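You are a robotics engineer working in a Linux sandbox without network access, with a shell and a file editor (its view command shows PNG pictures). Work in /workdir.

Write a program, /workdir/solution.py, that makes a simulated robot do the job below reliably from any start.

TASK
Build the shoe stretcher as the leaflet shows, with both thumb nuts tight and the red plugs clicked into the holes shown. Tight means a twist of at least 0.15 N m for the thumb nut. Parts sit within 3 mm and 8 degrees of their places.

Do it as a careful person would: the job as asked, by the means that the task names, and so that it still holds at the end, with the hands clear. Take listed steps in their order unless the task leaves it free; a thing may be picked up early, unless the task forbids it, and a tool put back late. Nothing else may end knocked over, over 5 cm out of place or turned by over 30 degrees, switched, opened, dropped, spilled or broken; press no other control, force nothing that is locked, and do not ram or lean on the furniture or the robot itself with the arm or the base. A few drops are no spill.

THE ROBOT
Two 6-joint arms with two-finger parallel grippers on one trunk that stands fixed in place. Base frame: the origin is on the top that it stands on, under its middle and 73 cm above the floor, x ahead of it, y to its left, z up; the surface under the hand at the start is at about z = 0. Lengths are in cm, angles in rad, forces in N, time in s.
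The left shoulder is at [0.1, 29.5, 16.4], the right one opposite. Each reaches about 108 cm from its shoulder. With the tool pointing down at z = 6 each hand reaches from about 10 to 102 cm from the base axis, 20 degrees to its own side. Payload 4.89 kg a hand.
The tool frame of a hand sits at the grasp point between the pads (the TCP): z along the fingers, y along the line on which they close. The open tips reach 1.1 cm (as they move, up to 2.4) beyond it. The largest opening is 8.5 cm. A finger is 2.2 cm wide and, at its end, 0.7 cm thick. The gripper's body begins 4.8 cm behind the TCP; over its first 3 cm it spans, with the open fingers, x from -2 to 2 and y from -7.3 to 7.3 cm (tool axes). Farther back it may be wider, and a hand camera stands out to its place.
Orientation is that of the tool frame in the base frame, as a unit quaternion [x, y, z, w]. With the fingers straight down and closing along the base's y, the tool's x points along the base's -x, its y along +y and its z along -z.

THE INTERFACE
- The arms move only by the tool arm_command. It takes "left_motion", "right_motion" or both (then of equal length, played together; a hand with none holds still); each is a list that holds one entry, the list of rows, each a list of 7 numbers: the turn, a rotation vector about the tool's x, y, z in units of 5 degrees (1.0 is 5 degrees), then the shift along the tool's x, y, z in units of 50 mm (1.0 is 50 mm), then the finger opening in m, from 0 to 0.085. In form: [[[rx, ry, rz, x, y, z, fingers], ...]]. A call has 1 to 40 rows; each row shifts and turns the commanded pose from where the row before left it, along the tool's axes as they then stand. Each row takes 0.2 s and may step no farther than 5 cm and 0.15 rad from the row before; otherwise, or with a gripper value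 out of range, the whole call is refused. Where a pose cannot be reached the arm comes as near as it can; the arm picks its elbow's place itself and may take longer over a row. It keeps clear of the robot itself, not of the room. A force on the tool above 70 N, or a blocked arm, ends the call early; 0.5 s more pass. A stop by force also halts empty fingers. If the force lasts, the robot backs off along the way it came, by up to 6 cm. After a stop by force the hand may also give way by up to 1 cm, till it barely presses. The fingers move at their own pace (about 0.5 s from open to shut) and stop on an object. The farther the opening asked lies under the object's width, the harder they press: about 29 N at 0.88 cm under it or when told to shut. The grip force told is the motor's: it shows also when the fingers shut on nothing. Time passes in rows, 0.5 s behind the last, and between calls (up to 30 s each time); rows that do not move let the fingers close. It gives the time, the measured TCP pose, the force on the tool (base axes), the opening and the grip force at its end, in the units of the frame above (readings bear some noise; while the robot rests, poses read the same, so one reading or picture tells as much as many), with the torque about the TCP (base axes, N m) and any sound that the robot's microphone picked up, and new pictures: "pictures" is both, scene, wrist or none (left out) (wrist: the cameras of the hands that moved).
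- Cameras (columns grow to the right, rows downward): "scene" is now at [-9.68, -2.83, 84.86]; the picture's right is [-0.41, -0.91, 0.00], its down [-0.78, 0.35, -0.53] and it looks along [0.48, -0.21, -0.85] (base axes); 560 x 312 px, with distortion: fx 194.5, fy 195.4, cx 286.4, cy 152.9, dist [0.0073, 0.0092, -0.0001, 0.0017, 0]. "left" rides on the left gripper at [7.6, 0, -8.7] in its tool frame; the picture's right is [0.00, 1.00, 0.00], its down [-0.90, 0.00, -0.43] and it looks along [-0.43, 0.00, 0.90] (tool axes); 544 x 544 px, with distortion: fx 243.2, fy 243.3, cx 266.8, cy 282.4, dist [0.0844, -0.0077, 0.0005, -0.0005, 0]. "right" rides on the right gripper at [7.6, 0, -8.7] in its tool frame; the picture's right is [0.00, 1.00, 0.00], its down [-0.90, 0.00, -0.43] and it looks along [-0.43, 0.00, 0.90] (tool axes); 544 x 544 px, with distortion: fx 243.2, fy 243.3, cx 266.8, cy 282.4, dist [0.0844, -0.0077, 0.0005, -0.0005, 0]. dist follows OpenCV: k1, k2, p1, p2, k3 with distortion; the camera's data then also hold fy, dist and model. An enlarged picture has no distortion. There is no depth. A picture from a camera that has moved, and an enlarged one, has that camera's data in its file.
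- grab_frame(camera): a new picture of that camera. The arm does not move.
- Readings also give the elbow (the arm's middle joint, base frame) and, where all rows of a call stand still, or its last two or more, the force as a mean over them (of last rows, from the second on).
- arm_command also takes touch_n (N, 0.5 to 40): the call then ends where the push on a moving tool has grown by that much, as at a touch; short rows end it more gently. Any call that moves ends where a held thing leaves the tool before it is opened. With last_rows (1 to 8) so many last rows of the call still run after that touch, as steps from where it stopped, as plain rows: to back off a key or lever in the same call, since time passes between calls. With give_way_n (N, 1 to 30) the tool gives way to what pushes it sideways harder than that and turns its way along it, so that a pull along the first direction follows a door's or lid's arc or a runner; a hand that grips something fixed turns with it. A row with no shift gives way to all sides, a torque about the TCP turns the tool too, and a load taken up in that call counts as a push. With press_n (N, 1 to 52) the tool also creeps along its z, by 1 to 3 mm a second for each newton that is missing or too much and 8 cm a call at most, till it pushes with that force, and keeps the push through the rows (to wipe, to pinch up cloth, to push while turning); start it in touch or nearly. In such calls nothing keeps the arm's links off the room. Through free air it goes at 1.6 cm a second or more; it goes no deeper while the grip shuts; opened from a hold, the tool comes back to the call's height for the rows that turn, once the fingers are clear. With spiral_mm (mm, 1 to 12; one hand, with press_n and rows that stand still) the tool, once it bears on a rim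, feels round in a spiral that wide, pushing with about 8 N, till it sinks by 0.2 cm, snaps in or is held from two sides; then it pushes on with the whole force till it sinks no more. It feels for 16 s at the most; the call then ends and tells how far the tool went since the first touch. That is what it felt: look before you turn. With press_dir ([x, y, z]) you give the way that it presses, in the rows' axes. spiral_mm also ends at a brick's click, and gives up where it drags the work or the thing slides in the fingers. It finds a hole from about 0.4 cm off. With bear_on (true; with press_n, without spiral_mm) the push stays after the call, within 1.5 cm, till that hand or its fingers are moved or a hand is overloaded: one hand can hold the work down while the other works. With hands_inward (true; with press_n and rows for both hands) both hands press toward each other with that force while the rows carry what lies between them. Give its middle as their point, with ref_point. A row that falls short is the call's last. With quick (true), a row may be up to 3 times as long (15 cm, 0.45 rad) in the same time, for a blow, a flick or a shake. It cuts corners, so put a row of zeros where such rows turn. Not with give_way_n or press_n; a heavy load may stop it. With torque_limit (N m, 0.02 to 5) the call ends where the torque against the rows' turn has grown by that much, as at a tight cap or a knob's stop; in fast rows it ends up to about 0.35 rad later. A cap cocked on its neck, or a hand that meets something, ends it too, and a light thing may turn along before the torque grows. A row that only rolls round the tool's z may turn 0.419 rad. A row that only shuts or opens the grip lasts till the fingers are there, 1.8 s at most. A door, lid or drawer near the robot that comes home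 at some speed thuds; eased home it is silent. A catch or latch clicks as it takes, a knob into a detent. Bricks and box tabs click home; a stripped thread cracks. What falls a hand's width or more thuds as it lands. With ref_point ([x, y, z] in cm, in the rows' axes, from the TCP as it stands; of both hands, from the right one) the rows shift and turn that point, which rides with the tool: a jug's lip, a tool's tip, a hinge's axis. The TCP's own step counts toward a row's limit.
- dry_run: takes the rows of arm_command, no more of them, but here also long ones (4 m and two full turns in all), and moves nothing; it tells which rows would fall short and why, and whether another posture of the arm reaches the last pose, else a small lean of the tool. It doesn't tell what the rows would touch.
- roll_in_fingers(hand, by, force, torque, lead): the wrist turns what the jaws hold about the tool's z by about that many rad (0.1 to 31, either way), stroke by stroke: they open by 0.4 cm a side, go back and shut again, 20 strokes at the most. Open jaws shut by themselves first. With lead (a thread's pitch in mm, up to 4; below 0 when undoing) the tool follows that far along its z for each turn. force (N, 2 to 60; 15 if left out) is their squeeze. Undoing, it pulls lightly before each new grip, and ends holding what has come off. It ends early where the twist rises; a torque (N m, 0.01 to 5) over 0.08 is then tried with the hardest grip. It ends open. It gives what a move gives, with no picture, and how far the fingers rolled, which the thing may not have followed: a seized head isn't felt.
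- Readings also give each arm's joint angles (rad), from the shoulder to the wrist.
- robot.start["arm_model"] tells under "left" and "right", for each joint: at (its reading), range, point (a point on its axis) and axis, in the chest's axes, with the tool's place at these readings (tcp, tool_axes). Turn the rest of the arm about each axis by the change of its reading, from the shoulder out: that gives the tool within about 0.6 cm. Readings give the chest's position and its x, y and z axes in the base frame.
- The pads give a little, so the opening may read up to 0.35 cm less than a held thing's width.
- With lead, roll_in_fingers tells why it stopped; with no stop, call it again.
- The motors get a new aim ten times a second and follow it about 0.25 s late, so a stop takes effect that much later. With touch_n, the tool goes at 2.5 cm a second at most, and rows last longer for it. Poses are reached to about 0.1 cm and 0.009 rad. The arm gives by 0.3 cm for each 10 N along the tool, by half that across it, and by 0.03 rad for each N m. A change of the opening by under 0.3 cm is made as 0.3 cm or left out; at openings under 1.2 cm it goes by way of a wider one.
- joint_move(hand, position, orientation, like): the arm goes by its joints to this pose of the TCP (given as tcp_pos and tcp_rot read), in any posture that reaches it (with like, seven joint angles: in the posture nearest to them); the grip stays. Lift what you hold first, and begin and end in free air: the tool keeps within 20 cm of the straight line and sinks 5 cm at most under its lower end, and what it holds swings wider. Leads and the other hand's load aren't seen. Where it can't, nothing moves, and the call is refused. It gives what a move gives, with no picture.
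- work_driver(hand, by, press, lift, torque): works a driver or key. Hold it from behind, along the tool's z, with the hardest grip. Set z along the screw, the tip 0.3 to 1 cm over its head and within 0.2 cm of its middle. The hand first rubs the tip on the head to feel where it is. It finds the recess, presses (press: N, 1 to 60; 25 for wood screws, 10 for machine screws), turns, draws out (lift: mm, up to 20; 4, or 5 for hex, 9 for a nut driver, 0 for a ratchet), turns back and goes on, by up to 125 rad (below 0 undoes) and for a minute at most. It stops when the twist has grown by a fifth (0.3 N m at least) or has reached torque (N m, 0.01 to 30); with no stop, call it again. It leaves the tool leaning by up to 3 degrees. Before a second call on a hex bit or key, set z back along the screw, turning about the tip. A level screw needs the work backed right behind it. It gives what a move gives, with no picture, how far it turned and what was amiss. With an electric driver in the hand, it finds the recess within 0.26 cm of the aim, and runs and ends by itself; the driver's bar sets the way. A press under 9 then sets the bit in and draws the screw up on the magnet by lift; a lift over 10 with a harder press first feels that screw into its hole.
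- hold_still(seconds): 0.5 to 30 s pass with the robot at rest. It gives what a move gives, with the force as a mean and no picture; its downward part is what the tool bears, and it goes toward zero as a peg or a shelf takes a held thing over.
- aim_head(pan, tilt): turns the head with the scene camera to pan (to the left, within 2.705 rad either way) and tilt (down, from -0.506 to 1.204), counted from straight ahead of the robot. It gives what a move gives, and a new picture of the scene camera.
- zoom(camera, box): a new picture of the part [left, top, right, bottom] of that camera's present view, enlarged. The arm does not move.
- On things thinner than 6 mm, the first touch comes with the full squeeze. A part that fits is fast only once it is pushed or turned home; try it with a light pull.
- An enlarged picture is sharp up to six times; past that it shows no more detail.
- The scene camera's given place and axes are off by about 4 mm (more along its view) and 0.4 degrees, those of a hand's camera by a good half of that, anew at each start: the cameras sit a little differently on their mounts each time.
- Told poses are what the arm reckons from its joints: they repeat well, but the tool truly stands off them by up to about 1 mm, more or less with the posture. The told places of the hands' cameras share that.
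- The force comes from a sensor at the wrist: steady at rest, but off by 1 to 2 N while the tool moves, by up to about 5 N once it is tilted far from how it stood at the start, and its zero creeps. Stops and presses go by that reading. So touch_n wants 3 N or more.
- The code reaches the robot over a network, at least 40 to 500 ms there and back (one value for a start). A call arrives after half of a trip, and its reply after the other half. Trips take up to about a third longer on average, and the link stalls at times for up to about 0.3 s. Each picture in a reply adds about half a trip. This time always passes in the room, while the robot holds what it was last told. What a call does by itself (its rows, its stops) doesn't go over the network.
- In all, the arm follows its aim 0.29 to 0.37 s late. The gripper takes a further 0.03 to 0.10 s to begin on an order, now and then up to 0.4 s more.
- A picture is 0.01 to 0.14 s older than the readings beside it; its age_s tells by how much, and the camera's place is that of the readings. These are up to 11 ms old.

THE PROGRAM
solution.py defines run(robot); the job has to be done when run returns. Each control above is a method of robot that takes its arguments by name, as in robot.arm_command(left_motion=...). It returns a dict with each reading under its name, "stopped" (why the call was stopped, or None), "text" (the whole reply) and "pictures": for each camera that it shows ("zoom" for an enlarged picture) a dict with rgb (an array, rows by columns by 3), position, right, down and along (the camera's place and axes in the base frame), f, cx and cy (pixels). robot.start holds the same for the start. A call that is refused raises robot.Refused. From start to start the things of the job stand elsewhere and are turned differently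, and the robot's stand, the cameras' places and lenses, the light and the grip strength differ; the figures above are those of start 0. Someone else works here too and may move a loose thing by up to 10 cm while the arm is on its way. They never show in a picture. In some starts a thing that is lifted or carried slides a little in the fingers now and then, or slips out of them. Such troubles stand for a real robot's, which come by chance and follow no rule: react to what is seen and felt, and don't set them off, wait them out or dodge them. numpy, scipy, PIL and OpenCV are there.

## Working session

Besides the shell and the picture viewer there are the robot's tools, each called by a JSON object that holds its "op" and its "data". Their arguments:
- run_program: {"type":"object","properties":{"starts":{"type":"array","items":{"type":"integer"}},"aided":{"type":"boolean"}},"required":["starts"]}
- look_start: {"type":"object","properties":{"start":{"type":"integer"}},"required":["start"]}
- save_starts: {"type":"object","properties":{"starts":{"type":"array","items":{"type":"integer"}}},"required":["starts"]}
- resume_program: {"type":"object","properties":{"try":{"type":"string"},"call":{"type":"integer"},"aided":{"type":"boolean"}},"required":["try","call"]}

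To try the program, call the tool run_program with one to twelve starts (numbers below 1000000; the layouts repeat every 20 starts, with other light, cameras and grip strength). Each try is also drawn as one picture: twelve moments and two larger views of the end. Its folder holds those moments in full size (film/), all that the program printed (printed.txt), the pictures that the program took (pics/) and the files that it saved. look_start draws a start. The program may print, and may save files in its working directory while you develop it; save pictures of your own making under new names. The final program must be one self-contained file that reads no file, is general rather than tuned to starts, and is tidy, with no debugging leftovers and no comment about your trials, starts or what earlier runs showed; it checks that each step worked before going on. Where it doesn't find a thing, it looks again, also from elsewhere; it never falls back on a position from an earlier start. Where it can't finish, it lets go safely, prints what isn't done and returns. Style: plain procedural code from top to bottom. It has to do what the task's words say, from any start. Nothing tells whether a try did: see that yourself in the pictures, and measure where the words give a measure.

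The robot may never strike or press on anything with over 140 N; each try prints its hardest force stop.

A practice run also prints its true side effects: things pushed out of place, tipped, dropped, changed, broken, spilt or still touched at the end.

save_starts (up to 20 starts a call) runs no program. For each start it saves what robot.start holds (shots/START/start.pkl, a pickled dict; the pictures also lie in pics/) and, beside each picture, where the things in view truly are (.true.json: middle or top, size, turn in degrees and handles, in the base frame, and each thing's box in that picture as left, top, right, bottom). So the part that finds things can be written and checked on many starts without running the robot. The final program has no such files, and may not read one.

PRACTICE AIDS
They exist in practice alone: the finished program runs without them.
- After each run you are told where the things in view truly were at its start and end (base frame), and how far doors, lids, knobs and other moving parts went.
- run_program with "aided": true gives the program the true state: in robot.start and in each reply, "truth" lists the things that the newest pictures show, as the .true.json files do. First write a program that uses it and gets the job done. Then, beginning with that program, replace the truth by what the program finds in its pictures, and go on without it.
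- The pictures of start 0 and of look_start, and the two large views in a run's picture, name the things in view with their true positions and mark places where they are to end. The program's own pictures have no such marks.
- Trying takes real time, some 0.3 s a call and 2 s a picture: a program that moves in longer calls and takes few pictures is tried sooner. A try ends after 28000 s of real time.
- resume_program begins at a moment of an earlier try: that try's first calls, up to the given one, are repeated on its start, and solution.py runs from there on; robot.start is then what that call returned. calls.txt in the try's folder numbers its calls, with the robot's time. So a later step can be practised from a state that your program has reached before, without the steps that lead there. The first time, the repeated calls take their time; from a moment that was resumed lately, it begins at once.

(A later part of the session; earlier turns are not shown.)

```bash
cd /workdir && cat src/30_motion.py src/40_fitting.py
```

```text
# ---------------------------------------------------------------- moving

HANDS = ("left", "right")
SIDE = {"left": 1, "right": -1}
TRAVEL_HEIGHT = 12.3
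job = Record()


class Trouble(Exception):
    """A step did not go as planned."""


class Unreachable(Trouble):
    """The hand that was asked cannot get there."""


def other(hand):
    return HANDS[hand == "left"]


def tool(hand):
    return frame(job.reading[hand + "_tcp_pos"], Rotation.from_quat(job.reading[hand + "_tcp_rot"]).as_matrix())


def width(hand):
    return job.reading[hand + "_grip_width"]


def pointing_down(position, yaw=0.0, pitch=0.0):
    """A tool pose; at yaw 0 the camera is on the robot's side, and pitch swings the fingers away from it."""
    return frame(position, turn(UP * yaw) @ turn([0, -pitch, 0]) @ DOWN)


def easy_yaw(hand, position):
    """The tool yaw at which the wrist stands in the middle of its range."""
    offset = np.asarray(position)[:2] - job.arm_base[hand]
    return np.arctan2(offset[1], offset[0]) + SIDE[hand] * np.arcsin(min(1, 13.4 / norm(offset)))


def lean_and_yaw(hand, pose):
    """A tool pose's lean from the vertical, and its yaw counted from the easy one."""
    lean = swing(UP, -pose[:3, 2])
    return lean, wrap(yaw_of(turn(-lean) @ pose[:3, :3] @ DOWN) - easy_yaw(hand, pose[:3, 3]))


def path(hand, goals, step, twist=0.135):
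    """Tool poses in even steps through the goals, turning the way that the wrist allows."""
    poses = [tool(hand)]
    for goal in goals:
        start = poses[-1]
        (lean, yaw), (end_lean, end_yaw) = lean_and_yaw(hand, start), lean_and_yaw(hand, goal)
        yaw += easy_yaw(hand, start[:3, 3])
        end_yaw += easy_yaw(hand, goal[:3, 3])
        if gap(start, goal)[0] < 15 and gap(start, goal)[1] < 0.2:
            end_yaw = yaw + wrap(end_yaw - yaw)
        count = int(max(gap(start, goal)[0] / step, np.hypot(norm(end_lean - lean), end_yaw - yaw) / twist)) + 1
        poses += [frame(start[:3, 3] + (goal[:3, 3] - start[:3, 3]) * share,
                        turn(lean + (end_lean - lean) * share) @ turn(UP * (yaw + (end_yaw - yaw) * share)) @ DOWN)
                  for share in np.arange(1, count + 1) / count]
    return poses


def rows_along(hand, poses):
    steps = [six(inv(a) @ b) for a, b in zip(poses, poses[1:])]
    return [[*map(float, step[3:] / np.radians(5)), *map(float, step[:3] / 5), float(job.opening[hand]) / 100]
            for step in steps]


def command(hand, rows, **options):
    """Plays rows on one arm; returns why it was stopped, if it was."""
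    for first in range(0, len(rows), 40):
        job.reading = job.robot.arm_command(**{hand + "_motion": [rows[first:first + 40]]}, **options)
        if job.reading["stopped"]:
            break
    return job.reading["stopped"]


def still_rows(hand, count):
    return rows_along(hand, [np.eye(4)] * (count + 1))


def move(hand, *goals, step=4.0, **options):
    return command(hand, rows_along(hand, path(hand, goals, step)) + still_rows(hand, 2), **options)


def settle(hand, goal, step=4.0, within=0.11):
    """Moves to a pose in free air and corrects what the arm is off by."""
    for _ in range(3):
        if move(hand, goal, step=step):
            raise Trouble(f"the {hand} arm was stopped: {job.reading['stopped']}")
        distance, angle = gap(tool(hand), goal)
        if distance < within and angle < within / 11:
            return
    if distance > 0.3 + within or angle > 0.05:
        raise Trouble(f"the {hand} arm falls short")


def creep(hand, shift):
    """Shifts the tool across its axis by less than the arm's smallest step: slightly turned out, straight back."""
    x, y, _ = shift @ tool(hand)[:3, :3]
    angle = min(np.hypot(x, y) / 0.8, 0.14)
    out, turned = frame(0.8 * unit(np.array([y, -x, 0]))), flat([0, 0, 0], angle)
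    aside = turned @ out @ inv(turned)
    command(hand, rows_along(hand, [np.eye(4), turned, turned @ out, aside, aside @ inv(out)]) + still_rows(hand, 3))


def slide(hand, shift, step, **options):
    """Moves the tool along a straight line from where it is."""
    count = int(norm(shift) / step - 1e-6) + 1
    poses = [shifted(tool(hand), shift * k / count) for k in range(count + 1)]
    return command(hand, rows_along(hand, poses) + still_rows(hand, 2), **options)


def set_fingers(hand, opening):
    job.opening[hand] = float(np.clip(opening, 0, 8.5))
    command(hand, still_rows(hand, 1))


def at_height(pose, height):
    return shifted(pose, UP * (height - pose[2, 3]))


def route(start, goal):
    """Way points up, across and down."""
    if norm(start[:2, 3] - goal[:2, 3]) < 1.5 and gap(start, goal)[1] < 0.2:
        return [goal]
    return [at_height(start, max(TRAVEL_HEIGHT, start[2, 3])), at_height(goal, max(TRAVEL_HEIGHT, goal[2, 3])), goal]


def travel(hand, goal):
    if move(hand, *route(tool(hand), goal)):
        raise Trouble(f"the {hand} arm was stopped: {job.reading['stopped']}")
    if gap(tool(hand), goal)[0] > 0.4:
        settle(hand, goal, within=0.4)


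def lower(hand, goal):
    """Travels to a pose among the things, feeling its way on the last stretch."""
    travel(hand, at_height(goal, max(TRAVEL_HEIGHT, goal[2, 3])))
    if move(hand, goal, step=0.5, touch_n=8):
        raise Trouble(f"the {hand} hand met something on its way down")


def rest_pose(hand):
    return pointing_down([38, SIDE[hand] * 52, 28])


def park(hand):
    if gap(tool(hand), rest_pose(hand))[0] > 3:
        travel(hand, rest_pose(hand))


def can_reach(hand, *poses):
    if any(abs(lean_and_yaw(hand, pose)[1]) > 2.9 for pose in poses):
        return False
    goals, start = [], tool(hand)
    for pose in poses:
        goals += route(start, pose)
        start = pose
    rows = rows_along(hand, path(hand, goals, 60, 1.0))
    return "fall short" not in job.robot.dry_run(**{hand + "_motion": [rows]})["text"]

# ---------------------------------------------------------------- fitting models to pictures

def told_camera(picture):
    axes = np.column_stack([picture["right"], picture["down"], picture["along"]])
    return frame(picture["position"], Rotation.from_matrix(axes).as_matrix())


def camera(view):
    return view.told @ job.camera_error[view.hand]


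def project(view, points):
    seen = apply(inv(camera(view)), points)
    return seen[..., :2] / np.maximum(seen[..., 2:], 0.1) * view.f + view.centre


def sample(image, pixels):
    grid = np.asarray(pixels, np.float32).reshape(len(pixels), -1, 2)
    values = cv2.remap(image, grid[..., 0], grid[..., 1], cv2.INTER_LINEAR, borderMode=cv2.BORDER_REPLICATE)
    return values.reshape(np.shape(pixels)[:-1] + image.shape[2:])


def photograph(hand, points=None):
    """An enlarged picture from a hand's camera that takes in the points, or all that it sees."""
    lens = job.robot.start["pictures"][hand]
    size = np.array(lens["rgb"].shape[1::-1])
    middle, half = size / 2, size.min() / 2
    if points is not None:
        seen = apply(inv(tool(hand) @ job.mount[hand]), points)
        rays = seen[:, :2] / np.maximum(seen[:, 2:], 1)
        stretch = 1 + lens["dist"][0] * np.minimum((rays ** 2).sum(1, keepdims=True), 2)
        pixels = np.clip(rays * stretch * lens["f"] + [lens["cx"], lens["cy"]], 0, size)
        half = np.clip(np.ptp(pixels, axis=0).max() / 2, 46, half)
        middle = np.clip((pixels.min(0) + pixels.max(0)) / 2, half, size - half)
    picture = job.robot.zoom(camera=hand, box=[int(v) for v in (*(middle - half), *(middle + half))])["pictures"]["zoom"]
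    return make_view(hand, picture, tool(hand), width(hand))


def make_view(hand, picture, tool_pose, opening):
    return Record(hand=hand, told=told_camera(picture), tool=tool_pose, gripper=gripper_model(opening),
                  f=picture["f"], centre=np.array([picture["cx"], picture["cy"]]), rgb=picture["rgb"],
                  soft=cv2.GaussianBlur(np.sqrt(picture["rgb"].astype(np.float32)), (0, 0), 0.9))


def around(points, margin):
    points = np.reshape(points, (-1, 1, 3))
    return (points + np.vstack([np.eye(3), -np.eye(3)]) * margin).reshape(-1, 3)


def facing(hand, target, distance, yaw=0.0, slant=0.0, pitch=0.0):
    """The tool pose at which the camera sees the target from that far, along a line slanted from the vertical."""
    pose = pointing_down([0, 0, 0], yaw, pitch)
    sight = turn(UP * yaw) @ [np.sin(slant), 0, -np.cos(slant)]
    return shifted(pose, target - distance * sight - apply(pose, job.mount[hand][:3, 3]))


def in_sight(view, points, blockers=()):
    """Which points lie in the picture and are hidden neither by the gripper nor by the blockers (model, pose)."""
    pixels, eye = project(view, points), camera(view)[:3, 3]
    clear = ((pixels > 6) & (pixels < np.array(view.rgb.shape[1::-1]) - 7)).all(1)
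    for model, pose in [(view.gripper, view.tool), *blockers]:
        back = inv(pose)
        clear[clear] = ~hidden(apply(back, points[clear]), apply(back, eye), model, 0.08)
    return clear


def visible_edges(view, model, pose, blockers):
    eye = apply(inv(pose), camera(view)[:3, 3])
    first, second = ((eye - model.point) * model.n1).sum(1), ((eye - model.point) * model.n2).sum(1)
    chosen = np.flatnonzero((first * second < 0) | (model.sharp & (first > 0) & (second > 0)))
    chosen = chosen[~hidden(model.point[chosen], eye, model)]
    return chosen[in_sight(view, apply(pose, model.point[chosen]), blockers)]


def measure_edges(view, model, pose, chosen, reach):
    """Looks across each chosen model edge for the picture's edge; gives offsets in cm and their directions."""
    eye = camera(view)
    points = apply(pose, model.point[chosen])
    pixels = project(view, points)
    scale = view.f / ((points - eye[:3, 3]) @ eye[:3, 2])
    along = project(view, points + 0.01 * model.tangent[chosen] @ pose[:3, :3].T) - pixels
    weight = model.weight[chosen] * norm(along, axis=1) / scale / 0.01
    along = unit(along)
    across = along[:, ::-1] * [1, -1]
    span = int(np.clip(reach * np.median(scale), 3, 40))
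    steps = np.arange(-span - 1, span + 2)
    profile = sum(sample(view.soft, (pixels + along * k)[:, None] + across[:, None] * steps[:, None])
                  for k in (-1.5, 0, 1.5)) / 3
    slope = norm(profile[:, 2:] - profile[:, :-2], axis=2)
    before, here, after, steps = slope[:, :-2], slope[:, 1:-1], slope[:, 2:], steps[2:-2]
    peaks = (here >= before) & (here >= after)
    best = np.arange(len(chosen)), (np.sqrt(here) * peaks * np.exp(-(steps / span) ** 2)).argmax(1)
    before, here, after = before[best], here[best], after[best]
    offset = steps[best[1]] + np.clip((before - after) / np.minimum(2 * (before + after) - 4 * here, -1e-6), -0.5, 0.5)
    direction = across @ eye[:3, :2].T - (across * (pixels - view.centre)).sum(1, keepdims=True) / view.f * eye[:3, 2]
    return Record(points=points, offset=offset / scale, direction=direction, weight=weight, pixel=1 / scale,
                  trust=np.clip(here - 0.3, 0, 1) * peaks[best])


def fit(model, pose, views, spread, blockers=(), reaches=(0.5, 0.35, 0.25, 0.15, 0.1), expected=None, pivot=None):
    """Moves a pose until the model's edges lie on those of the pictures.

    spread tells how far it is likely to be from the expected pose, along and about the pivot's axes.
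    Returns the pose and the share of its visible edges that were found in place.
    """
    expected = pose if expected is None else expected
    pivot = flat(apply(expected, model.middle)) if pivot is None else pivot
    back, firmness = inv(pivot), np.diag(np.array(spread, float) ** -2)
    share = 0.0
    for reach in reaches:
        chosen = [(view, visible_edges(view, model, pose, blockers)) for view in views]
        found = [measure_edges(view, model, pose, edges, reach) for view, edges in chosen if len(edges) > 5]
        if not found:
            return pose, 0.0
        points, offset, direction, weight, pixel, trust = (
            np.concatenate([getattr(edges, key) for edges in found])
            for key in ("points", "offset", "direction", "weight", "pixel", "trust"))
        direction = direction @ pivot[:3, :3]
        slopes = np.hstack([direction, np.cross(apply(back, points), direction)])
        pull = firmness @ six(back @ expected @ inv(pose) @ pivot)
        change = np.zeros(6)
        for _ in range(5):
            vote = weight * trust / (0.06 * (1 + ((offset - slopes @ change) / (0.35 * reach + 0.2 * pixel)) ** 2)) ** 2
            change = np.linalg.solve(slopes.T @ (slopes * vote[:, None]) + firmness, slopes.T @ (vote * offset) + pull)
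        pose = pivot @ nudge(change) @ back @ pose
        match = np.exp(-((offset - slopes @ change) / (0.05 + 0.5 * pixel)) ** 2)
        share = (weight * trust * match).sum() / max(weight.sum(), 10)
    return pose, share


def calibrate(hand, sightings):
    """Finds how the camera really sits on the hand from (view, pose) sightings of one thing at rest."""
    start = sightings[0][1]

    def misfit(unknowns):
        error, true = nudge(unknowns[:6]), start @ nudge(unknowns[6:])
        terms = [unknowns[:6] / [0.3, 0.3, 0.3, 0.004, 0.004, 0.004], [(true[2, 3] - BOARD_TOP) / 0.08]]
        for view, pose in sightings:
            pose = view.told @ error @ inv(camera(view)) @ pose
            off = apply(pose, [0, 0, 3]) - apply(true, [0, 0, 3])
            sight = unit(pose[:3, 3] - view.told[:3, 3])
            terms += [(off - 0.5 * sight * (off @ sight)) / 0.04, six(inv(true) @ pose)[3:] / 0.005]
        return np.concatenate(terms)

    result = least_squares(misfit, np.zeros(12), loss="soft_l1", f_scale=2)
    job.camera_error[hand] = nudge(result.x[:6])
    return start @ nudge(result.x[6:]), np.abs(result.fun).max()
```

```bash
cd /workdir && cat src/50_search.py src/60_parts.py
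```

```text
# ---------------------------------------------------------------- searching pictures

CELL = 0.3
GROUND = np.dstack(np.meshgrid(np.arange(0, 68, CELL), np.arange(-66, 66, CELL), [0], indexing="ij"))
SHADES = np.array([(-0.5, 0.02), (0.55, 0.07), (1.0, 0.3), (0.0, 0.01), (1.0, -0.3)], np.float32)


def tints(view):
    """For each pixel, the logarithms of red against blue, of green against both, and of the brightness."""
    red, green, blue = np.log(cv2.GaussianBlur(view.rgb.astype(np.float32), (0, 0), 0.7) + 4).transpose(2, 0, 1)
    return red - blue, green - (red + blue) / 2, (red + green + blue) / 3


def colour_cast(view):
    """How much too warm the camera shows things, told from the blue board."""
    warmth = cv2.blur(tints(view)[0], (7, 7))
    return np.median(warmth[warmth < np.percentile(warmth, 4) + 0.12]) - SHADES[BLUE, 0]


def colours(view):
    """For each of the shades, how well each pixel agrees with it."""
    warmth, green, _ = tints(view)
    distance = np.array([((warmth - job.cast[view.hand] - w) / 0.3) ** 2 + ((green - g) / 0.13) ** 2 for w, g in SHADES])
    likeness = np.exp(distance.min(0) - distance)
    return (likeness / likeness.sum(0)).astype(np.float32)


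def covered(view, things):
    """The pixels that the things (model, pose) take up."""
    mask, eye = np.zeros(view.rgb.shape[:2], np.uint8), camera(view)
    for model, pose in things:
        for piece in model.pieces:
            points = cut(apply(pose, piece), eye[:3, 2], eye[:3, 3] @ eye[:3, 2] + 1)
            if len(points):
                cv2.fillConvexPoly(mask, cv2.convexHull(project(view, points).round().astype(np.int32)), 1)
    return cv2.dilate(mask, np.ones((3, 3))) > 0


def from_above(view, image, height, outside=0.0):
    """A picture laid out on the level plane at that height."""
    pixels = project(view, GROUND + UP * height).astype(np.float32)
    return cv2.remap(image, pixels, None, cv2.INTER_LINEAR, borderValue=outside)


def largest_patch(views, shade, height, allowed=True):
    """Ground points of the largest patch of one shade."""
    seen = np.max([from_above(view, colours(view)[shade] * ~covered(view, [(view.gripper, view.tool)]), height)
                   for view in views], axis=0)
    mask = cv2.morphologyEx(((seen > 0.6) & allowed).astype(np.uint8), cv2.MORPH_OPEN, np.ones((5, 5)))
    joined = cv2.morphologyEx(mask, cv2.MORPH_CLOSE, np.ones((15, 15)))
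    count, labels, sizes, _ = cv2.connectedComponentsWithStats(joined)
    if count < 2 or sizes[1:, 4].max() * CELL ** 2 < 60:
        raise Trouble("the board or the leaflet is not in sight")
    return GROUND[(labels == 1 + sizes[1:, 4].argmax()) & (mask > 0)]


def find_board(views):
    """The board's pose (x away from the robot) and half its depth and width."""
    centre, _, angle = cv2.minAreaRect((points := largest_patch(views, BLUE, BOARD_TOP))[:, :2].astype(np.float32))
    pose = flat([*centre, 0], wrap(4 * np.radians(angle)) / 4)
    return pose, np.abs(apply(inv(pose), points)[:, :2]).max(0)


def find_leaflet(views):
    """The middle of the leaflet's foot behind the board, x away from the robot."""
    behind = apply(inv(job.board), GROUND)[..., 0] - job.board_size[0]
    points = apply(inv(job.board), largest_patch(views, GREY, 0, (behind > 0.5) & (behind < 9)))
    foot = points[points[:, 0] < np.percentile(points[:, 0], 25)]
    return job.board @ frame([np.percentile(points[:, 0], 5), (foot[:, 1].min() + foot[:, 1].max()) / 2, 0])


def clues(view, known):
    """Maps of the shades and of small dark spots, without what the known things explain."""
    maps, light = colours(view), tints(view)[2]
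    span = int(1.3 * view.f / camera(view)[2, 3]) | 1
    for shade, size, share in [(WOOD, 7, 0.55), (GREY, 4, 0.9)]:
        expanse = cv2.morphologyEx(cv2.blur(maps[shade], (5, 5)), cv2.MORPH_OPEN, np.ones((size * span, size * span)))
        maps[shade] *= 1 - share * expanse
    spots = np.min([cv2.morphologyEx(light, cv2.MORPH_BLACKHAT, np.uint8(line)) for line in
                    (np.ones((1, span)), np.ones((span, 1)), np.eye(span), np.eye(span)[::-1])], axis=0)
    spots = cv2.dilate(np.clip(spots / 0.4, 0, 1), np.ones((3, 3)))
    maps = np.concatenate([maps, [spots]])
    maps[:, covered(view, [(view.gripper, view.tool), *known])] = 0
    return maps


def guesses(view, maps, model, rest, yaws, count):
    """The poses at which a model, resting that way, covers most of its colours and its holes cover dark spots."""
    chosen = np.random.default_rng(0).permutation(len(model.skin))[:70]
    holes = [centre for centre, _, side in model.holes if side * rest[2, 2] > 0.6]
    points = apply(rest, np.vstack([model.skin[chosen], *holes]))
    middle = apply(rest, model.middle) * [1, 1, 0]
    keys = list(zip([*model.colour[chosen], *[-1] * len(holes)], (points[:, 2] * 2).round() / 2))
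    weights = np.r_[np.full(len(chosen), 1 / len(chosen)), np.full(len(holes), 0.5 / max(len(holes), 1))]
    rim = int(norm(points - middle, axis=1).max() / CELL) + 1
    layers = {key: np.pad(from_above(view, maps[key[0]], key[1]), rim) for key in set(keys)}
    rows, columns = GROUND.shape[:2]
    in_reach = (np.abs(apply(inv(job.board), GROUND)[..., :2]) < job.board_size + 15).all(2)
    found = []
    for yaw in yaws:
        score = np.zeros((rows, columns), np.float32)
        steps = (apply(flat([0, 0, 0], yaw), points - middle)[:, :2] / CELL).round().astype(int) + rim
        for key, weight, (row, column) in zip(keys, weights, steps):
            cv2.scaleAdd(layers[key][row:row + rows, column:column + columns], weight, score, score)
        peaks = (score == cv2.dilate(score, np.ones((7, 7)))) & (score > 0.4 * weights.sum()) & in_reach
        found += [(value / weights.sum(), flat(spot, yaw) @ frame(-middle) @ rest)
                  for value, spot in sorted(zip(score[peaks], GROUND[peaks]), key=lambda peak: -peak[0])[:count]]
    kept = []
    for value, pose in sorted(found, key=lambda guess: -guess[0]):
        near = [gap(pose @ frame(model.middle), taken @ frame(model.middle)) for _, taken in kept]
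        if len(kept) < count and all(distance > 1.5 or angle > 0.4 for distance, angle in near):
            kept.append((value, pose))
    return kept


def colour_match(view, maps, model, pose):
    """How well the picture shows a model's colours at that pose, and the share of it that is in sight."""
    points, eye = apply(pose, model.skin), apply(inv(pose), camera(view)[:3, 3])
    facing_us = np.flatnonzero((unit(eye - model.skin) * model.skin_normal).sum(1) > 0.3)
    facing_us = facing_us[~hidden(model.skin[facing_us], eye, model)]
    seen = facing_us[in_sight(view, points[facing_us])]
    if len(seen) < 3:
        return 0.0, 0.0
    column, row = project(view, points[seen]).round().astype(int).T
    return maps[model.colour[seen], row, column].mean(), len(seen) / len(facing_us)

# ---------------------------------------------------------------- keeping track of the parts

def tipped(angle, axis=(0, 1, 0)):
    return frame(rotation=turn(np.multiply(axis, angle)))


def half_kind(side):
    return Record(width=3.9, grips=[((4.9, side * 0.35, 1.25), yaw) for yaw in (0, np.pi)], symmetry=1, turns=60,
                  levels=[BOARD_TOP], tumbles=[], lead_in=0.0, entry=STUD_TOP - SEAT, home=1.0)


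# For each kind of part: its width between the fingers, the grips (place of the fingertips, yaw), how many turns
# about its axis leave it the same, in how many steps of a turn it is searched for, the heights it rests at, how it
# may lie when tipped over, the height of the spot that enters first, and the heights over its seat where that spot
# meets its counterpart and where the part is far enough on to be let go.
KINDS = {
    "spindle": Record(width=0.72, grips=[((-4.5, 0, 0.6), yaw) for yaw in (0, np.pi)], symmetry=1, turns=120,
                      levels=[BOARD_TOP], tumbles=[]),
    "left half": half_kind(1),
    "right half": half_kind(-1),
    "plate": Record(width=2.8, grips=[((0, 0, -0.35), np.pi / 2)], symmetry=2, turns=36, levels=[1.7, BOARD_TOP],
                    tumbles=[], lead_in=0.0, entry=STUD_TOP - SEAT - HUMP, home=0.6),
    "nut": Record(width=2.3, grips=[((0, 0, 0.55), 0)], symmetry=12, turns=12, levels=[BOARD_TOP],
                  tumbles=[tipped(0.8), tipped(np.pi / 2), tipped(np.pi)], lead_in=0.0,
                  entry=STUD_TOP - SEAT - HUMP - PLATE_THICK, home=0.75),
    "heel": Record(width=5.2, grips=[((-0.2, 0, 1.6), yaw) for yaw in (0, np.pi)], symmetry=1, turns=12,
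                   levels=[BOARD_TOP], tumbles=[], lead_in=2.2, entry=HEEL_PIN_TOP - SEAT, home=0.3),
    "plug": Record(width=1.7, grips=[((0, 0, 0.15), 0)], symmetry=12, turns=12, levels=[2.8],
                   tumbles=[tipped(0.98), tipped(np.pi / 2)], lead_in=-PLUG_PIN, entry=PLUG_PIN, home=0.45),
    "block": Record(symmetry=2, turns=60, levels=[BOARD_TOP], tumbles=[])}
LYING = [1, 1, 0.1, 0.01, 0.01, 0.2]
ANYHOW = [1, 1, 0.5, 0.1, 0.1, 0.3]
IN_HAND = [0.3, 0.1, 0.15, 0.04, 0.08, 0.08]
FROM_AFAR = (0.7, 0.5, 0.35, 0.25, 0.15, 0.1)


def kind_of(name):
    return KINDS[name.rstrip(" 0123456789")]


def model_of(name):
    return job.stretcher if name == "spindle" else MODELS[name.rstrip(" 0123456789")]


def things(*left_out):
    """Models and poses of all that is known to stand about."""
    return [(LEAFLET, job.leaflet)] + [(model_of(name), pose) for name, pose in job.poses.items() if name not in left_out]


def add_to_stretcher(name, seat):
    """From now on the part is seen and avoided as one with the spindle."""
    whole, part = job.stretcher, model_of(name)
    job.stretcher = shape(whole.solids + [(apply(seat, points), *looks) for points, *looks in part.solids],
                          whole.holes + [(apply(seat, centre), *size) for centre, *size in part.holes])
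    job.seats[name] = seat
    job.poses.pop(name, None)


def twins(name, pose):
    """The poses in which a part looks and fits the same."""
    count = kind_of(name).symmetry
    return [pose @ flat([0, 0, 0], 2 * np.pi * k / count) for k in range(count)]


def middle_of(name, pose):
    return apply(pose, model_of(name).middle)


def close_up(hand, name, pose, margin=1.0):
    return photograph(hand, around(apply(pose, model_of(name).corners), margin))


def search(view, name, count=5):
    """Poses at which the picture may show the part, best first, each with a score from 0 to 1."""
    kind, model, known = kind_of(name), model_of(name), things(name)
    maps, shades, found = clues(view, known), colours(view), []
    rests = [frame(UP * level) for level in kind.levels]
    rests += [shifted(pose, UP * (BOARD_TOP - apply(pose, model.corners)[:, 2].min())) for pose in kind.tumbles]
    for rest in rests:
        upright = abs(rest[2, 2]) > 0.99
        yaws = np.arange(kind.turns // kind.symmetry if upright else kind.turns) * 2 * np.pi / kind.turns
        for cover, pose in guesses(view, maps, model, rest, yaws, count):
            spread = [1, 1, 0.2, 0.02, 0.02, 0.2] if upright else [1, 1, 0.4, 0.15, 0.15, 0.3]
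            pose, quality = fit(model, pose, [view], spread, known, FROM_AFAR[:5])
            match, seen = colour_match(view, shades, model, pose)
            found.append((quality * np.sqrt(cover * match * seen) * (1 if rest[2, 2] > 0.99 else 0.9), pose))
    return sorted(found, key=lambda guess: -guess[0])


def spot(view, name):
    """Searches a wide picture for a part and looks closer at the likely places. Gives the best score and pose."""
    best, tried = (0.0, None), []
    for score, pose in search(view, name):
        if score > max(0.12, 0.6 * best[0]) and len(tried) < 3 and all(
                norm(middle_of(name, pose) - place) > 2 for place in tried):
            tried.append(middle_of(name, pose))
            best = max([best, *search(close_up(view.hand, name, pose, 2.5), name, 8)[:1]], key=lambda guess: guess[0])
    return best


def lookouts():
    """Hands and poses from which to look over the board."""
    for x, y, height, yaw in [(42, 27, 30, 0), (42, 5, 30, 0), (38, 40, 24, 0.6), (30, 12, 24, -0.8)]:
        for hand in HANDS:
            yield hand, pointing_down([x, SIDE[hand] * y, height], SIDE[hand] * yaw, -0.3)


def find(name):
    """Looks for a part until it is found: from over where it was last, then from other places."""
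    places = list(lookouts())
    if name in job.poses:
        last = middle_of(name, job.poses.pop(name))
        hand = nearer_hand(last)
        places.insert(0, (hand, pointing_down([np.clip(last[0] + 10, 32, 44), last[1], 22], 0, -0.3)))
    for hand, pose in places:
        park(other(hand))
        if can_reach(hand, pose):
            travel(hand, pose)
            score, found = spot(photograph(hand), name)
            if score > 0.35:
                job.poses[name] = found
                return
    raise Trouble(f"the {name} is nowhere to be seen")


def survey(names):
    """Finds the board, the leaflet and as many of the parts as both hands see from their first lookouts."""
    views = []
    for hand, pose in list(lookouts())[:2]:
        travel(hand, pose)
        views.append(photograph(hand))
        job.cast[hand] = colour_cast(views[-1])
    job.board, job.board_size = find_board(views)
    job.leaflet = find_leaflet(views)
    for name in names:
        view = max(views, key=lambda view: max([0, *(score for score, _ in search(view, name, 3))]))
        score, pose = spot(view, name)
        if score > 0.35:
            job.poses[name] = pose


def nearer_hand(point):
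    return HANDS[int(point[1] < 0)]


def room(pose, opening, *left_out):
    """How far a gripper at that pose stays from the things about."""
    gripper, back = gripper_model(opening), inv(pose)
    outline = np.vstack([*gripper.pieces, box((4, 10.5), (-3, 3), (-12, -7))])
    least = -depth_in(LEAFLET.planes[0], apply(inv(job.leaflet) @ pose, outline)).max() - 1.5
    for model, place in things(*left_out)[1:]:
        points = apply(back @ place, np.vstack([model.corners, model.skin]))
        least = min(least, *(-depth_in(planes, points).max() for planes in gripper.planes))
    return least


def look_at(hand, point, distance=21.0):
    """Brings a hand's camera over a point, or as nearly so as it can go."""
    for slant in (0, 0.35, -0.3, 0.6):
        for turn_by in (0, 1.2, -1.2, 2.4, -2.4):
            pose = facing(hand, point, distance, easy_yaw(hand, point) + turn_by, slant)
            pose = at_height(pose, max(pose[2, 3], TRAVEL_HEIGHT))
            if room(pose, job.opening[hand]) > 1 and can_reach(hand, pose):
                return travel(hand, pose)
    raise Unreachable(f"the {hand} hand cannot look there")


def inspect(hand, name):
    """Measures a loose part from above, searching for it anew where it has moved. Gives the picture."""
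    for _ in range(3):
        if name in job.poses:
            park(other(hand))
            look_at(hand, middle_of(name, job.poses[name]))
            view = close_up(hand, name, job.poses[name], 2.0)
            pose, quality = fit(model_of(name), job.poses[name], [view], ANYHOW, things(name), FROM_AFAR)
            if quality > 0.5 and colour_match(view, colours(view), model_of(name), pose)[0] > 0.5:
                job.poses[name] = pose
                return view
        find(name)
    raise Trouble(f"the {name} cannot be made out")


def tune_camera(hand):
    """Looks at the spindle from several sides to learn how the camera sits on the hand."""
    inspect(hand, "spindle")
    pose, sightings = job.poses["spindle"], []
    centre = apply(pose, [0, 0, 3])
    for turn_by, slant, pitch in [(0.3, 0.1, 0), (0.9, 0.1, -0.4), (1.8, 0.2, 0), (0, 0.5, 0.35), (-0.9, 0.1, -0.4),
                                  (-1.8, 0.2, 0), (-2.5, 0.2, 0), (2.5, 0.2, 0), (0, -0.2, -0.4), (1.2, 0.5, 0.3)]:
        goal = facing(hand, centre, 21, easy_yaw(hand, centre) + turn_by, slant, pitch)
        goal = at_height(goal, max(goal[2, 3], TRAVEL_HEIGHT))
        if len(sightings) < 6 and room(goal, job.opening[hand]) > 1 and can_reach(hand, goal):
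            travel(hand, goal)
            view = close_up(hand, "spindle", pose)
            seen, quality = fit(job.stretcher, pose, [view], [1, 1, 0.5, 0.03, 0.03, 0.2], things("spindle"), FROM_AFAR + (0.1,))
            if quality > 0.45:
                sightings.append((view, seen))
    if len(sightings) < 4:
        raise Trouble("the spindle was seen from too few sides")
    job.poses["spindle"], misfit = calibrate(hand, sightings)
    if misfit > 4:
        job.camera_error[hand] = np.eye(4)
        raise Trouble("the views of the spindle do not agree")


def plug_marks(view):
    """The holes (side, number) that the leaflet's view from above marks red, if the picture shows that view."""
    lean = frame(rotation=turn([0, -np.pi / 3, 0]))
    sheet = np.dstack(np.meshgrid(np.arange(0, 16, 0.04), np.arange(-25, -5, 0.04), [0], indexing="ij"))
    pixels = project(view, apply(job.leaflet @ lean, sheet))
    light = sample(tints(view)[2], pixels)
    ink = cv2.morphologyEx(light, cv2.MORPH_BLACKHAT, np.ones((81, 81))) > 0.3
    shades = sample(colours(view).transpose(1, 2, 0)[..., [WOOD, BRASS, RED]].copy(), pixels)
    count, labels = cv2.connectedComponents((ink | (shades.sum(2) > 0.5)).astype(np.uint8))
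    for label in range(1, count):
        points = sheet[labels == label][:, :2]
        red = ((labels == label) & (shades[..., 2] > 0.5)).astype(np.uint8)
        if red.sum() < 60 or not 6 < np.ptp(points[:, 1]) < 11:
            continue
        forward = np.linalg.svd(points - points.mean(0), full_matrices=False)[2][0]
        forward *= np.sign((sheet[red > 0][:, :2].mean(0) - points.mean(0)) @ forward)
        axes = np.array([forward, [-forward[1], forward[0]]]).T
        low, high = (points @ axes).min(0), (points @ axes).max(0)
        _, _, sizes, centres = cv2.connectedComponentsWithStats(red)
        dots = sample(sheet[..., :2].astype(np.float32), centres[1:][sizes[1:, 4] > 20]) @ axes
        dots = (dots - [high[0], (low[1] + high[1]) / 2]) * 31.8 / (high[0] - low[0]) + [13.5, 0]
        holes = {(side, number): (x, side * (STUD_Y + y)) for side in (1, -1) for number, (x, y) in enumerate(PLUG_HOLES)}
        marks = [hole for hole, place in holes.items() if norm(dots - place, axis=1).min() < 1.0]
        if len(marks) == len(dots):
            return sorted(marks, key=lambda hole: hole[1])
    return []


def read_leaflet():
    """Reads from the leaflet which holes take plugs."""
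    target = apply(job.leaflet, DRAWING)
    for hand, distance, slant in [("right", 26, 0.96), ("right", 30, 0.8), ("left", 28, 0.9)]:
        park(other(hand))
        pose = facing(hand, target, distance, yaw_of(job.leaflet), slant, 0.7)
        if can_reach(hand, pose):
            travel(hand, pose)
            marks = plug_marks(photograph(hand, around(target, 8)))
            if marks:
                return marks
    raise Trouble("the leaflet cannot be read")
```

```bash
cd /workdir && cat src/70_handling.py src/80_task.py
```

```text
# ---------------------------------------------------------------- taking and placing

def grip_pose(place, yaw, opening):
    return pointing_down(np.add(place, UP * tip_reach(opening)), yaw)


def above(pose, height):
    return shifted(pose, UP * height)


def strain(hand, pose):
    """How awkward a tool pose is for an arm."""
    return (lean_and_yaw(hand, pose)[1] / np.pi) ** 2


def choose_grip(hand, name, goals):
    """The part's pose in the hand and the opening to come with, for the best grip that also reaches a goal."""
    kind, options = kind_of(name), []
    for twin in twins(name, job.poses[name]):
        for order, (place, yaw) in enumerate(kind.grips):
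            grip = grip_pose(place, yaw, kind.width)
            for spare in (1.8, 1.1, 0.5):
                space = room(twin @ grip, kind.width + spare, name)
                cost = 0.6 * order + strain(hand, twin @ grip) + (1.8 - spare) + 3 * max(0, 0.7 - space)
                options.append((cost, twin, grip, kind.width + spare))
    for cost, twin, grip, opening in sorted(options, key=lambda option: option[0])[:12]:
        goal = min((goal @ grip for goal in goals), key=lambda pose: strain(hand, pose))
        if can_reach(hand, twin @ grip, goal):
            job.poses[name] = twin
            return grip, opening
    raise Unreachable(f"the {hand} hand has no grip on the {name}")


def holds(hand):
    """Checks that the part is still between the fingers; if not, notes where it fell."""
    load = job.load[hand]
    if width(hand) < kind_of(load.name).width * 0.75 - 0.1 or "left the tool" in (job.reading["stopped"] or ""):
        job.poses[load.name], job.load[hand] = tool(hand) @ load.pose, None
        raise Trouble(f"the {load.name} is not in the fingers")


def look_in_hand(hand):
    """Measures how the held part sits in the fingers."""
    holds(hand)
    load = job.load[hand]
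    view = close_up(hand, load.name, tool(hand) @ load.pose, 0.7)
    pose, quality = fit(model_of(load.name), view.tool @ load.pose, [view], IN_HAND, pivot=view.tool @ frame([0, 0, 1.8]))
    if quality < 0.2:
        raise Trouble(f"the {load.name} sits badly in the fingers")
    load.pose = inv(view.tool) @ pose


def level_off(name, pose):
    """Takes the small errors out of the pose of a part that stands upright."""
    centre, axis = middle_of(name, pose), pose[:3, 2]
    if axis[2] > np.cos(0.07 if kind_of(name).symmetry == 1 else 0.15):
        pose = frame(centre, turn(swing(axis, UP))) @ frame(-centre) @ pose
    return pose


def take(hand, name, goals):
    """Grips a part and lifts it."""
    kind, model = kind_of(name), model_of(name)
    first = inspect(hand, name)
    job.poses[name] = level_off(name, job.poses[name])
    grip, job.opening[hand] = choose_grip(hand, name, goals)
    over = np.ptp(model.corners[:, 2]) - kind.grips[0][0][2] + 0.6 + max(0, model.corners[:, 2].min())
    lower(hand, above(job.poses[name] @ grip, min(over, 3.0)))
    second = close_up(hand, name, job.poses[name])
    pose, quality = fit(model, job.poses[name], [first, second], ANYHOW, things(name))
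    if min(quality, fit(model, pose, [second], LYING, things(name), (0.15,))[1]) < 0.35:
        raise Trouble(f"the {name} has moved")
    job.poses[name] = pose = level_off(name, pose)
    settle(hand, above(pose @ grip, min(over, 3.0)))
    if slide(hand, UP * ((pose @ grip)[2, 3] - tool(hand)[2, 3]), 0.5, touch_n=6):
        raise Trouble(f"the fingers met something at the {name}")
    held = inv(tool(hand)) @ pose
    held[1, 3] = inv(grip)[1, 3]
    job.load[hand] = Record(name=name, pose=held, origin=job.poses.pop(name))
    set_fingers(hand, kind.width - 1.2)
    holds(hand)
    slide(hand, UP * 1.5, 0.4)
    holds(hand)
    slide(hand, UP * max(0.1, TRAVEL_HEIGHT - tool(hand)[2, 3]), 2.0)
    look_in_hand(hand)


def take_by_either(name, goals):
    """Takes a part with the nearer hand, or else with the other one. Gives the hand."""
    if name not in job.poses:
        find(name)
    hand = nearer_hand(middle_of(name, job.poses[name]))
    try:
        take(hand, name, goals)
    except Unreachable:
        hand = other(hand)
        take(hand, name, goals)
    return hand


def carry(hand, pose):
    """Brings the held part to a pose in free air."""
    goal = pose @ inv(job.load[hand].pose)
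    stopped = move(hand, *route(tool(hand), goal), step=2.5)
    holds(hand)
    if stopped or gap(tool(hand), goal)[0] > 0.6:
        raise Trouble(f"the {job.load[hand].name} cannot be brought to its place")


def let_go(hand, spare):
    load, job.load[hand] = job.load[hand], None
    job.poses[load.name] = tool(hand) @ load.pose
    set_fingers(hand, kind_of(load.name).width + spare)
    slide(hand, UP * max(0.1, TRAVEL_HEIGHT - tool(hand)[2, 3]), 1.5)


def set_down(hand, pose):
    """Lowers the held part until it rests, and lets go."""
    carry(hand, above(pose, 1.5))
    slide(hand, -UP * 1.9, 0.25, touch_n=4)
    let_go(hand, 1.2)


def spindle_place():
    """Where on the board the stretcher has room to be built, toe to the right; it stays where that will do."""
    loose = np.vstack([apply(pose, model.skin) for model, pose in things("spindle")[1:]])
    footprint = np.vstack([box((-18.3, -3), (-1.6, 1.6), [0]), box((-2, 13.5), (-4.4, 4.4), [0])])

    def cost(pose):
        x, y, _ = apply(inv(pose), loose).T
        space = min(np.hypot(np.maximum(abs(x - middle) - length, 0), np.maximum(abs(y) - wide, 0)).min()
                    for middle, length, wide in [(5.5, 8, 4.4), (5, 2, 6.5), (-9.2, 2.5, 4.5), (-16, 2.3, 3.5)])
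        overhang = (np.abs(apply(inv(job.board) @ pose, footprint)[:, :2]) - job.board_size).max()
        askew = wrap(yaw_of(pose) - yaw_of(job.board) + np.pi / 2)
        return (2 * max(0, 1.8 - space) ** 2 + 5 * max(0, overhang + 1) + 4 * askew ** 2
                + 0.01 * (pose[0, 3] - 30) ** 2 + 0.003 * (pose[1, 3] + 4) ** 2)

    places = [job.board @ flat([x, y, BOARD_TOP], askew - np.pi / 2)
              for x in np.arange(-10, 8, 1.0) for y in np.arange(-16, 17, 1.5) for askew in np.arange(-3, 4) * 0.12]
    best = min(places, key=cost)
    return None if cost(job.poses["spindle"]) < cost(best) + 1.5 else best


def locate(hand, carrier, point):
    """Measures the stretcher around a point of it; gives the spindle's pose as the carrier of that point tells it."""
    view = photograph(hand, around(apply(job.poses["spindle"], point), 6.5))
    load = job.load[hand]
    blockers = things("spindle") + ([(model_of(load.name), view.tool @ load.pose)] if load else [])
    pose, quality = fit(job.stretcher, job.poses["spindle"], [view], LYING, blockers, FROM_AFAR)
    if quality < 0.4:
        job.lost = True
        raise Trouble("the stretcher has moved")
    job.poses["spindle"] = pose
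    blockers += [(model_of(name), pose @ seat) for name, seat in job.seats.items() if name != carrier]
    seat = job.seats.get(carrier, np.eye(4))
    return fit(MODELS[carrier], pose @ seat, [view], [0.1, 0.1, 0.05, 0.005, 0.005, 0.015], blockers, (0.12, 0.1))[0] @ inv(seat)


def align(hand, point, target):
    """Creeps until a point of the held part is straight over the target."""
    for _ in range(8):
        error = (target - apply(tool(hand) @ job.load[hand].pose, point)) * [1, 1, 0]
        if norm(error) < 0.04:
            return
        creep(hand, error * 0.6)


def put_on(hand, seat, carrier):
    """Brings the held part over its seat (a pose on the spindle) and lowers it on, as far as it goes freely."""
    load = job.load[hand]
    kind, spindle = kind_of(load.name), job.poses["spindle"]

    def awkward(twin):
        pose = spindle @ twin @ inv(load.pose)
        return strain(hand, pose) + 3 * max(0, 0.7 - room(above(pose, 0.5), kind.width + 0.8))

    seat = next((twin for twin in sorted(twins(load.name, seat), key=awkward)
                 if can_reach(hand, spindle @ twin @ inv(load.pose))), None)
    if seat is None:
        raise Trouble(f"the {hand} hand cannot reach the seat of the {load.name}")
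    hover = at_height(spindle @ seat @ inv(load.pose), TRAVEL_HEIGHT)
    views = [shifted(hover, apply(spindle @ seat, [0, 0, 0]) * [1, 1, 0] - apply(hover, [ahead, aside, 0]) * [1, 1, 0])
             for ahead in (6, 2) for aside in (5.5, -5.5)]
    carry(hand, next((pose for pose in views if can_reach(hand, pose)), hover) @ load.pose)
    target = locate(hand, carrier, seat[:3, 3]) @ seat
    carry(hand, above(target, kind.entry + 1.2))
    look_in_hand(hand)
    for miss in [(0, 0), (0, 0), (0.18, 0), (-0.18, 0), (0, 0.16), (0, -0.16)]:
        settle(hand, above(target, kind.entry + 0.3) @ inv(load.pose))
        look_in_hand(hand)
        if gap(tool(hand) @ load.pose, target)[1] > 0.02 and kind.symmetry < 3:
            settle(hand, above(target, kind.entry + 0.3) @ inv(load.pose))
        align(hand, UP * kind.lead_in, target[:3, 3] + tool(hand)[:3, :2] @ miss)
        slide(hand, UP * (target[2, 3] - (tool(hand) @ load.pose)[2, 3] - 0.2), 0.15, touch_n=6)
        holds(hand)
        height = (tool(hand) @ load.pose)[2, 3] - target[2, 3]
        if height < kind.home:
            return seat
        slide(hand, UP * (kind.entry + 0.4 - height), 0.4)
    raise Trouble(f"the {load.name} does not go on")


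def check_seat(hand, name, seat):
    """Looks whether a part sits in its place, and counts it to the stretcher if so."""
    view = photograph(hand, around(apply(job.poses["spindle"] @ seat, model_of(name).corners), 4))
    expected = job.poses["spindle"] @ seat
    job.poses["spindle"] = fit(job.stretcher, job.poses["spindle"], [view], LYING,
                               things("spindle", name) + [(model_of(name), expected)])[0]
    expected = job.poses["spindle"] @ seat
    pose, quality = fit(model_of(name), expected, [view], [0.1, 0.1, 0.4, 0.04, 0.04, 0.05], things(name))
    distance, angle = gap(pose @ frame(model_of(name).middle), expected @ frame(model_of(name).middle))
    if quality < 0.4 or distance > 0.28 or angle > 0.1:
        job.poses[name] = pose
        raise Trouble(f"the {name} does not sit in its place")
    add_to_stretcher(name, seat)


def press_down(hand, point, yaw):
    """Presses on a point with shut fingers. Gives how far above that point they first touched."""
    job.opening[hand] = 0.0
    pose = min((grip_pose(point, yaw + flip, 0) for flip in (0, np.pi)), key=lambda pose: strain(hand, pose))
    lower(hand, above(pose, 1.5))
    slide(hand, -UP * 2, 0.15, touch_n=4)
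    command(hand, still_rows(hand, 5), press_n=12)
    height = tool(hand)[2, 3] - pose[2, 3]
    job.opening[hand] = 4.0
    slide(hand, UP * (TRAVEL_HEIGHT - tool(hand)[2, 3]), 1.5)
    return height

# ---------------------------------------------------------------- the steps of the leaflet

def seat_goals(name, seat):
    return twins(name, job.poses["spindle"] @ seat)


def lay_spindle():
    place = spindle_place()
    if place is not None:
        hand = take_by_either("spindle", [place])
        held = tool(hand) @ job.load[hand].pose
        carry(hand, shifted(held, (middle_of("spindle", place) - middle_of("spindle", held)) * [1, 1, 0]))
        set_down(hand, place)
        inspect(hand, "spindle")
        job.poses["spindle"] = level_off("spindle", job.poses["spindle"])
        if gap(job.poses["spindle"], place)[0] > 2:
            raise Trouble("the spindle is not where it was to be laid")


def fit_half(name, side):
    seat = frame([0, side * STUD_Y, SEAT])
    hand = take_by_either(name, seat_goals(name, seat))
    put_on(hand, seat, "spindle")
    let_go(hand, 0.3)
    height = press_down(hand, apply(job.poses["spindle"] @ seat, [5.6, side * 0.2, TOE_TOP]),
                        yaw_of(job.poses["spindle"]))
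    if height > 0.2:
        raise Trouble(f"the {name} does not go down onto its front pin")
    check_seat(hand, name, seat)


def fit_plate():
    seat = frame([0, 0, SEAT + HUMP])
    hand = take_by_either("plate", seat_goals("plate", seat))
    put_on(hand, seat, "spindle")
    let_go(hand, 0.8)
    check_seat(hand, "plate", seat)


def hold_knob():
    """The left hand grips the spindle's knob, leaning away from the studs."""
    inspect("left", "spindle")
    spindle = job.poses["spindle"] = level_off("spindle", job.poses["spindle"])
    grips = [spindle @ frame(KNOB) @ pointing_down([0, 0, 0], yaw, pitch) @ frame([0, 0, 0.6 - tip_reach(3)])
             for yaw, pitch in [(0, 0.4), (np.pi, -0.5), (0, 0.25)]]
    grip = next((grip for grip in grips if room(grip, 4.4, "spindle") > 0.2 and can_reach("left", grip)), None)
    if grip is None:
        raise Trouble("the knob cannot be held")
    job.opening["left"] = 4.4
    lower("left", above(grip, 3))
    settle("left", above(grip, 3))
    if slide("left", -UP * 3, 0.5, touch_n=6):
        raise Trouble("the fingers met something at the knob")
    set_fingers("left", 2.2)
    if width("left") < 2.5:
        raise Trouble("the knob is not in the fingers")


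def screw_tight(name, seat):
    """The right hand runs a nut down its stud and tightens it while the left one holds the knob."""
    kind = kind_of(name)
    hold_knob()
    grip = grip_pose(*kind.grips[0], kind.width)
    poses = [twin @ grip for twin in seat_goals(name, seat)]
    pose = min(poses, key=lambda pose: strain("right", pose) + 3 * max(0, 0.7 - room(pose, 3.3, name)))
    job.opening["right"] = 3.3
    travel("right", at_height(pose, TRAVEL_HEIGHT))
    view = close_up("right", name, job.poses[name], 5)
    job.poses["spindle"] = fit(job.stretcher, job.poses["spindle"], [view], LYING, things("spindle"))[0]
    expected = above(pose @ inv(grip), 0.5)
    expected[:2, 3] = (job.poses["spindle"] @ seat)[:2, 3]
    nut, quality = fit(model_of(name), expected, [view], [0.08, 0.08, 0.4, 0.01, 0.01, 0.01], things(name))
    if quality < 0.35:
        raise Trouble(f"{name} is not on its stud")
    pose = shifted(pose, nut[:3, 3] - (pose @ inv(grip))[:3, 3])
    settle("right", above(pose, 1.5))
    if slide("right", -UP * 1.5, 0.5, touch_n=6):
        raise Trouble(f"the fingers met something at {name}")
    for _ in range(4):
        job.reading = job.robot.roll_in_fingers(hand="right", by=31, force=15, torque=0.25, lead=1.0)
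        if job.reading["stopped"]:
            break
    set_fingers("right", 1.1)
    for _ in range(12):
        command("right", rows_along("right", [np.eye(4), flat([0, 0, 0], 0.035)]) + still_rows("right", 3))
        if abs(job.reading["right_wrist_torque"][2]) > 0.22:
            break
    set_fingers("right", 3.3)
    slide("right", UP * (TRAVEL_HEIGHT - tool("right")[2, 3]), 1.5)
    set_fingers("left", 4.4)
    slide("left", UP * (TRAVEL_HEIGHT - tool("left")[2, 3]), 1.5)


def fit_nut(name, side):
    seat = frame([0, side * STUD_Y, SEAT + HUMP + PLATE_THICK])
    hand = take_by_either(name, seat_goals(name, seat))
    put_on(hand, seat, "spindle")
    let_go(hand, 0.9)
    screw_tight(name, seat)
    check_seat("right", name, seat)


def fit_heel():
    seat = frame([HEEL_PIN_X, 0, SEAT])
    hand = take_by_either("heel", seat_goals("heel", seat))
    put_on(hand, seat, "spindle")
    command(hand, still_rows(hand, 5), press_n=10)
    let_go(hand, 1.2)
    check_seat(hand, "heel", seat)


def fit_plug(name, side, number):
    x, y = PLUG_HOLES[number]
    seat = frame([x, side * (STUD_Y + y), SEAT + TOE_TOP])
    hand = take_by_either(name, seat_goals(name, seat))
    put_on(hand, seat, "left half" if side > 0 else "right half")
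    for force in (10, 20, 30, 40, 50):
        command(hand, still_rows(hand, 5), press_n=force)
        if "snap" in job.reading["text"]:
            break
    else:
        raise Trouble(f"{name} does not click in")
    slide(hand, UP * 0.3, 0.1)
    let_go(hand, 0.9)
    check_seat(hand, name, seat)


def clear_hands():
    """Puts back what the hands hold and lifts them clear."""
    for hand in HANDS:
        if job.load[hand]:
            try:
                slide(hand, UP * max(0.1, TRAVEL_HEIGHT - tool(hand)[2, 3]), 0.8)
                set_down(hand, job.load[hand].origin)
            except Trouble:
                if job.load[hand]:
                    slide(hand, -UP * tool(hand)[2, 3], 0.5, touch_n=4)
                    let_go(hand, 1.2)
        else:
            set_fingers(hand, max(job.opening[hand], width(hand) + 0.8))
            slide(hand, UP * max(0.1, TRAVEL_HEIGHT - tool(hand)[2, 3]), 1.5)


def attempt(step, *details):
    """Does a step, starting it afresh after a trouble."""
    for tries_left in range(4, -1, -1):
        try:
            if job.lost:
                inspect("right", "spindle")
                job.poses["spindle"], job.lost = level_off("spindle", job.poses["spindle"]), False
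            return step(*details)
        except (Trouble, job.robot.Refused) as trouble:
            print(f"{step.__name__}: {trouble}")
            clear_hands()
            if not tries_left:
                raise Trouble(trouble)


def begin(robot):
    job.robot, job.reading = robot, robot.start
    job.opening, job.load = dict.fromkeys(HANDS, 8.5), dict.fromkeys(HANDS)
    job.camera_error = dict.fromkeys(HANDS, np.eye(4))
    job.mount = {hand: inv(tool(hand)) @ told_camera(robot.start["pictures"][hand]) for hand in HANDS}
    job.arm_base = {hand: np.array(robot.start["arm_model"][hand]["point"][0][:2]) for hand in HANDS}
    job.cast, job.poses, job.seats, job.stretcher, job.lost = {}, {}, {}, MODELS["spindle"], False
    for hand in HANDS:
        move(hand, at_height(tool(hand), 38), pointing_down([42, SIDE[hand] * 27, 38]))


def run(robot):
    begin(robot)
    parts = ["spindle", "left half", "right half", "plate", "nut 1", "nut 2", "heel", "plug 1", "plug 2", "plug 3"]
    try:
        attempt(survey, parts[7:] + ["block"] + parts[:3] + ["heel"] + parts[3:6])
        marks = attempt(read_leaflet)
        for hand in ("right", "left"):
            attempt(tune_camera, hand)
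        attempt(lay_spindle)
        attempt(fit_half, "left half", 1)
        attempt(fit_half, "right half", -1)
        attempt(fit_plate)
        attempt(fit_nut, "nut 1", 1)
        attempt(fit_nut, "nut 2", -1)
        attempt(fit_heel)
        for number, mark in enumerate(marks, 1):
            attempt(fit_plug, f"plug {number}", *mark)
        print("The stretcher is built.")
    except Trouble as trouble:
        print(f"Stopped, as {trouble}. Not fitted: {', '.join(name for name in parts[1:] if name not in job.seats)}.")
    for hand in HANDS:
        move(hand, *route(tool(hand), rest_pose(hand)))
```

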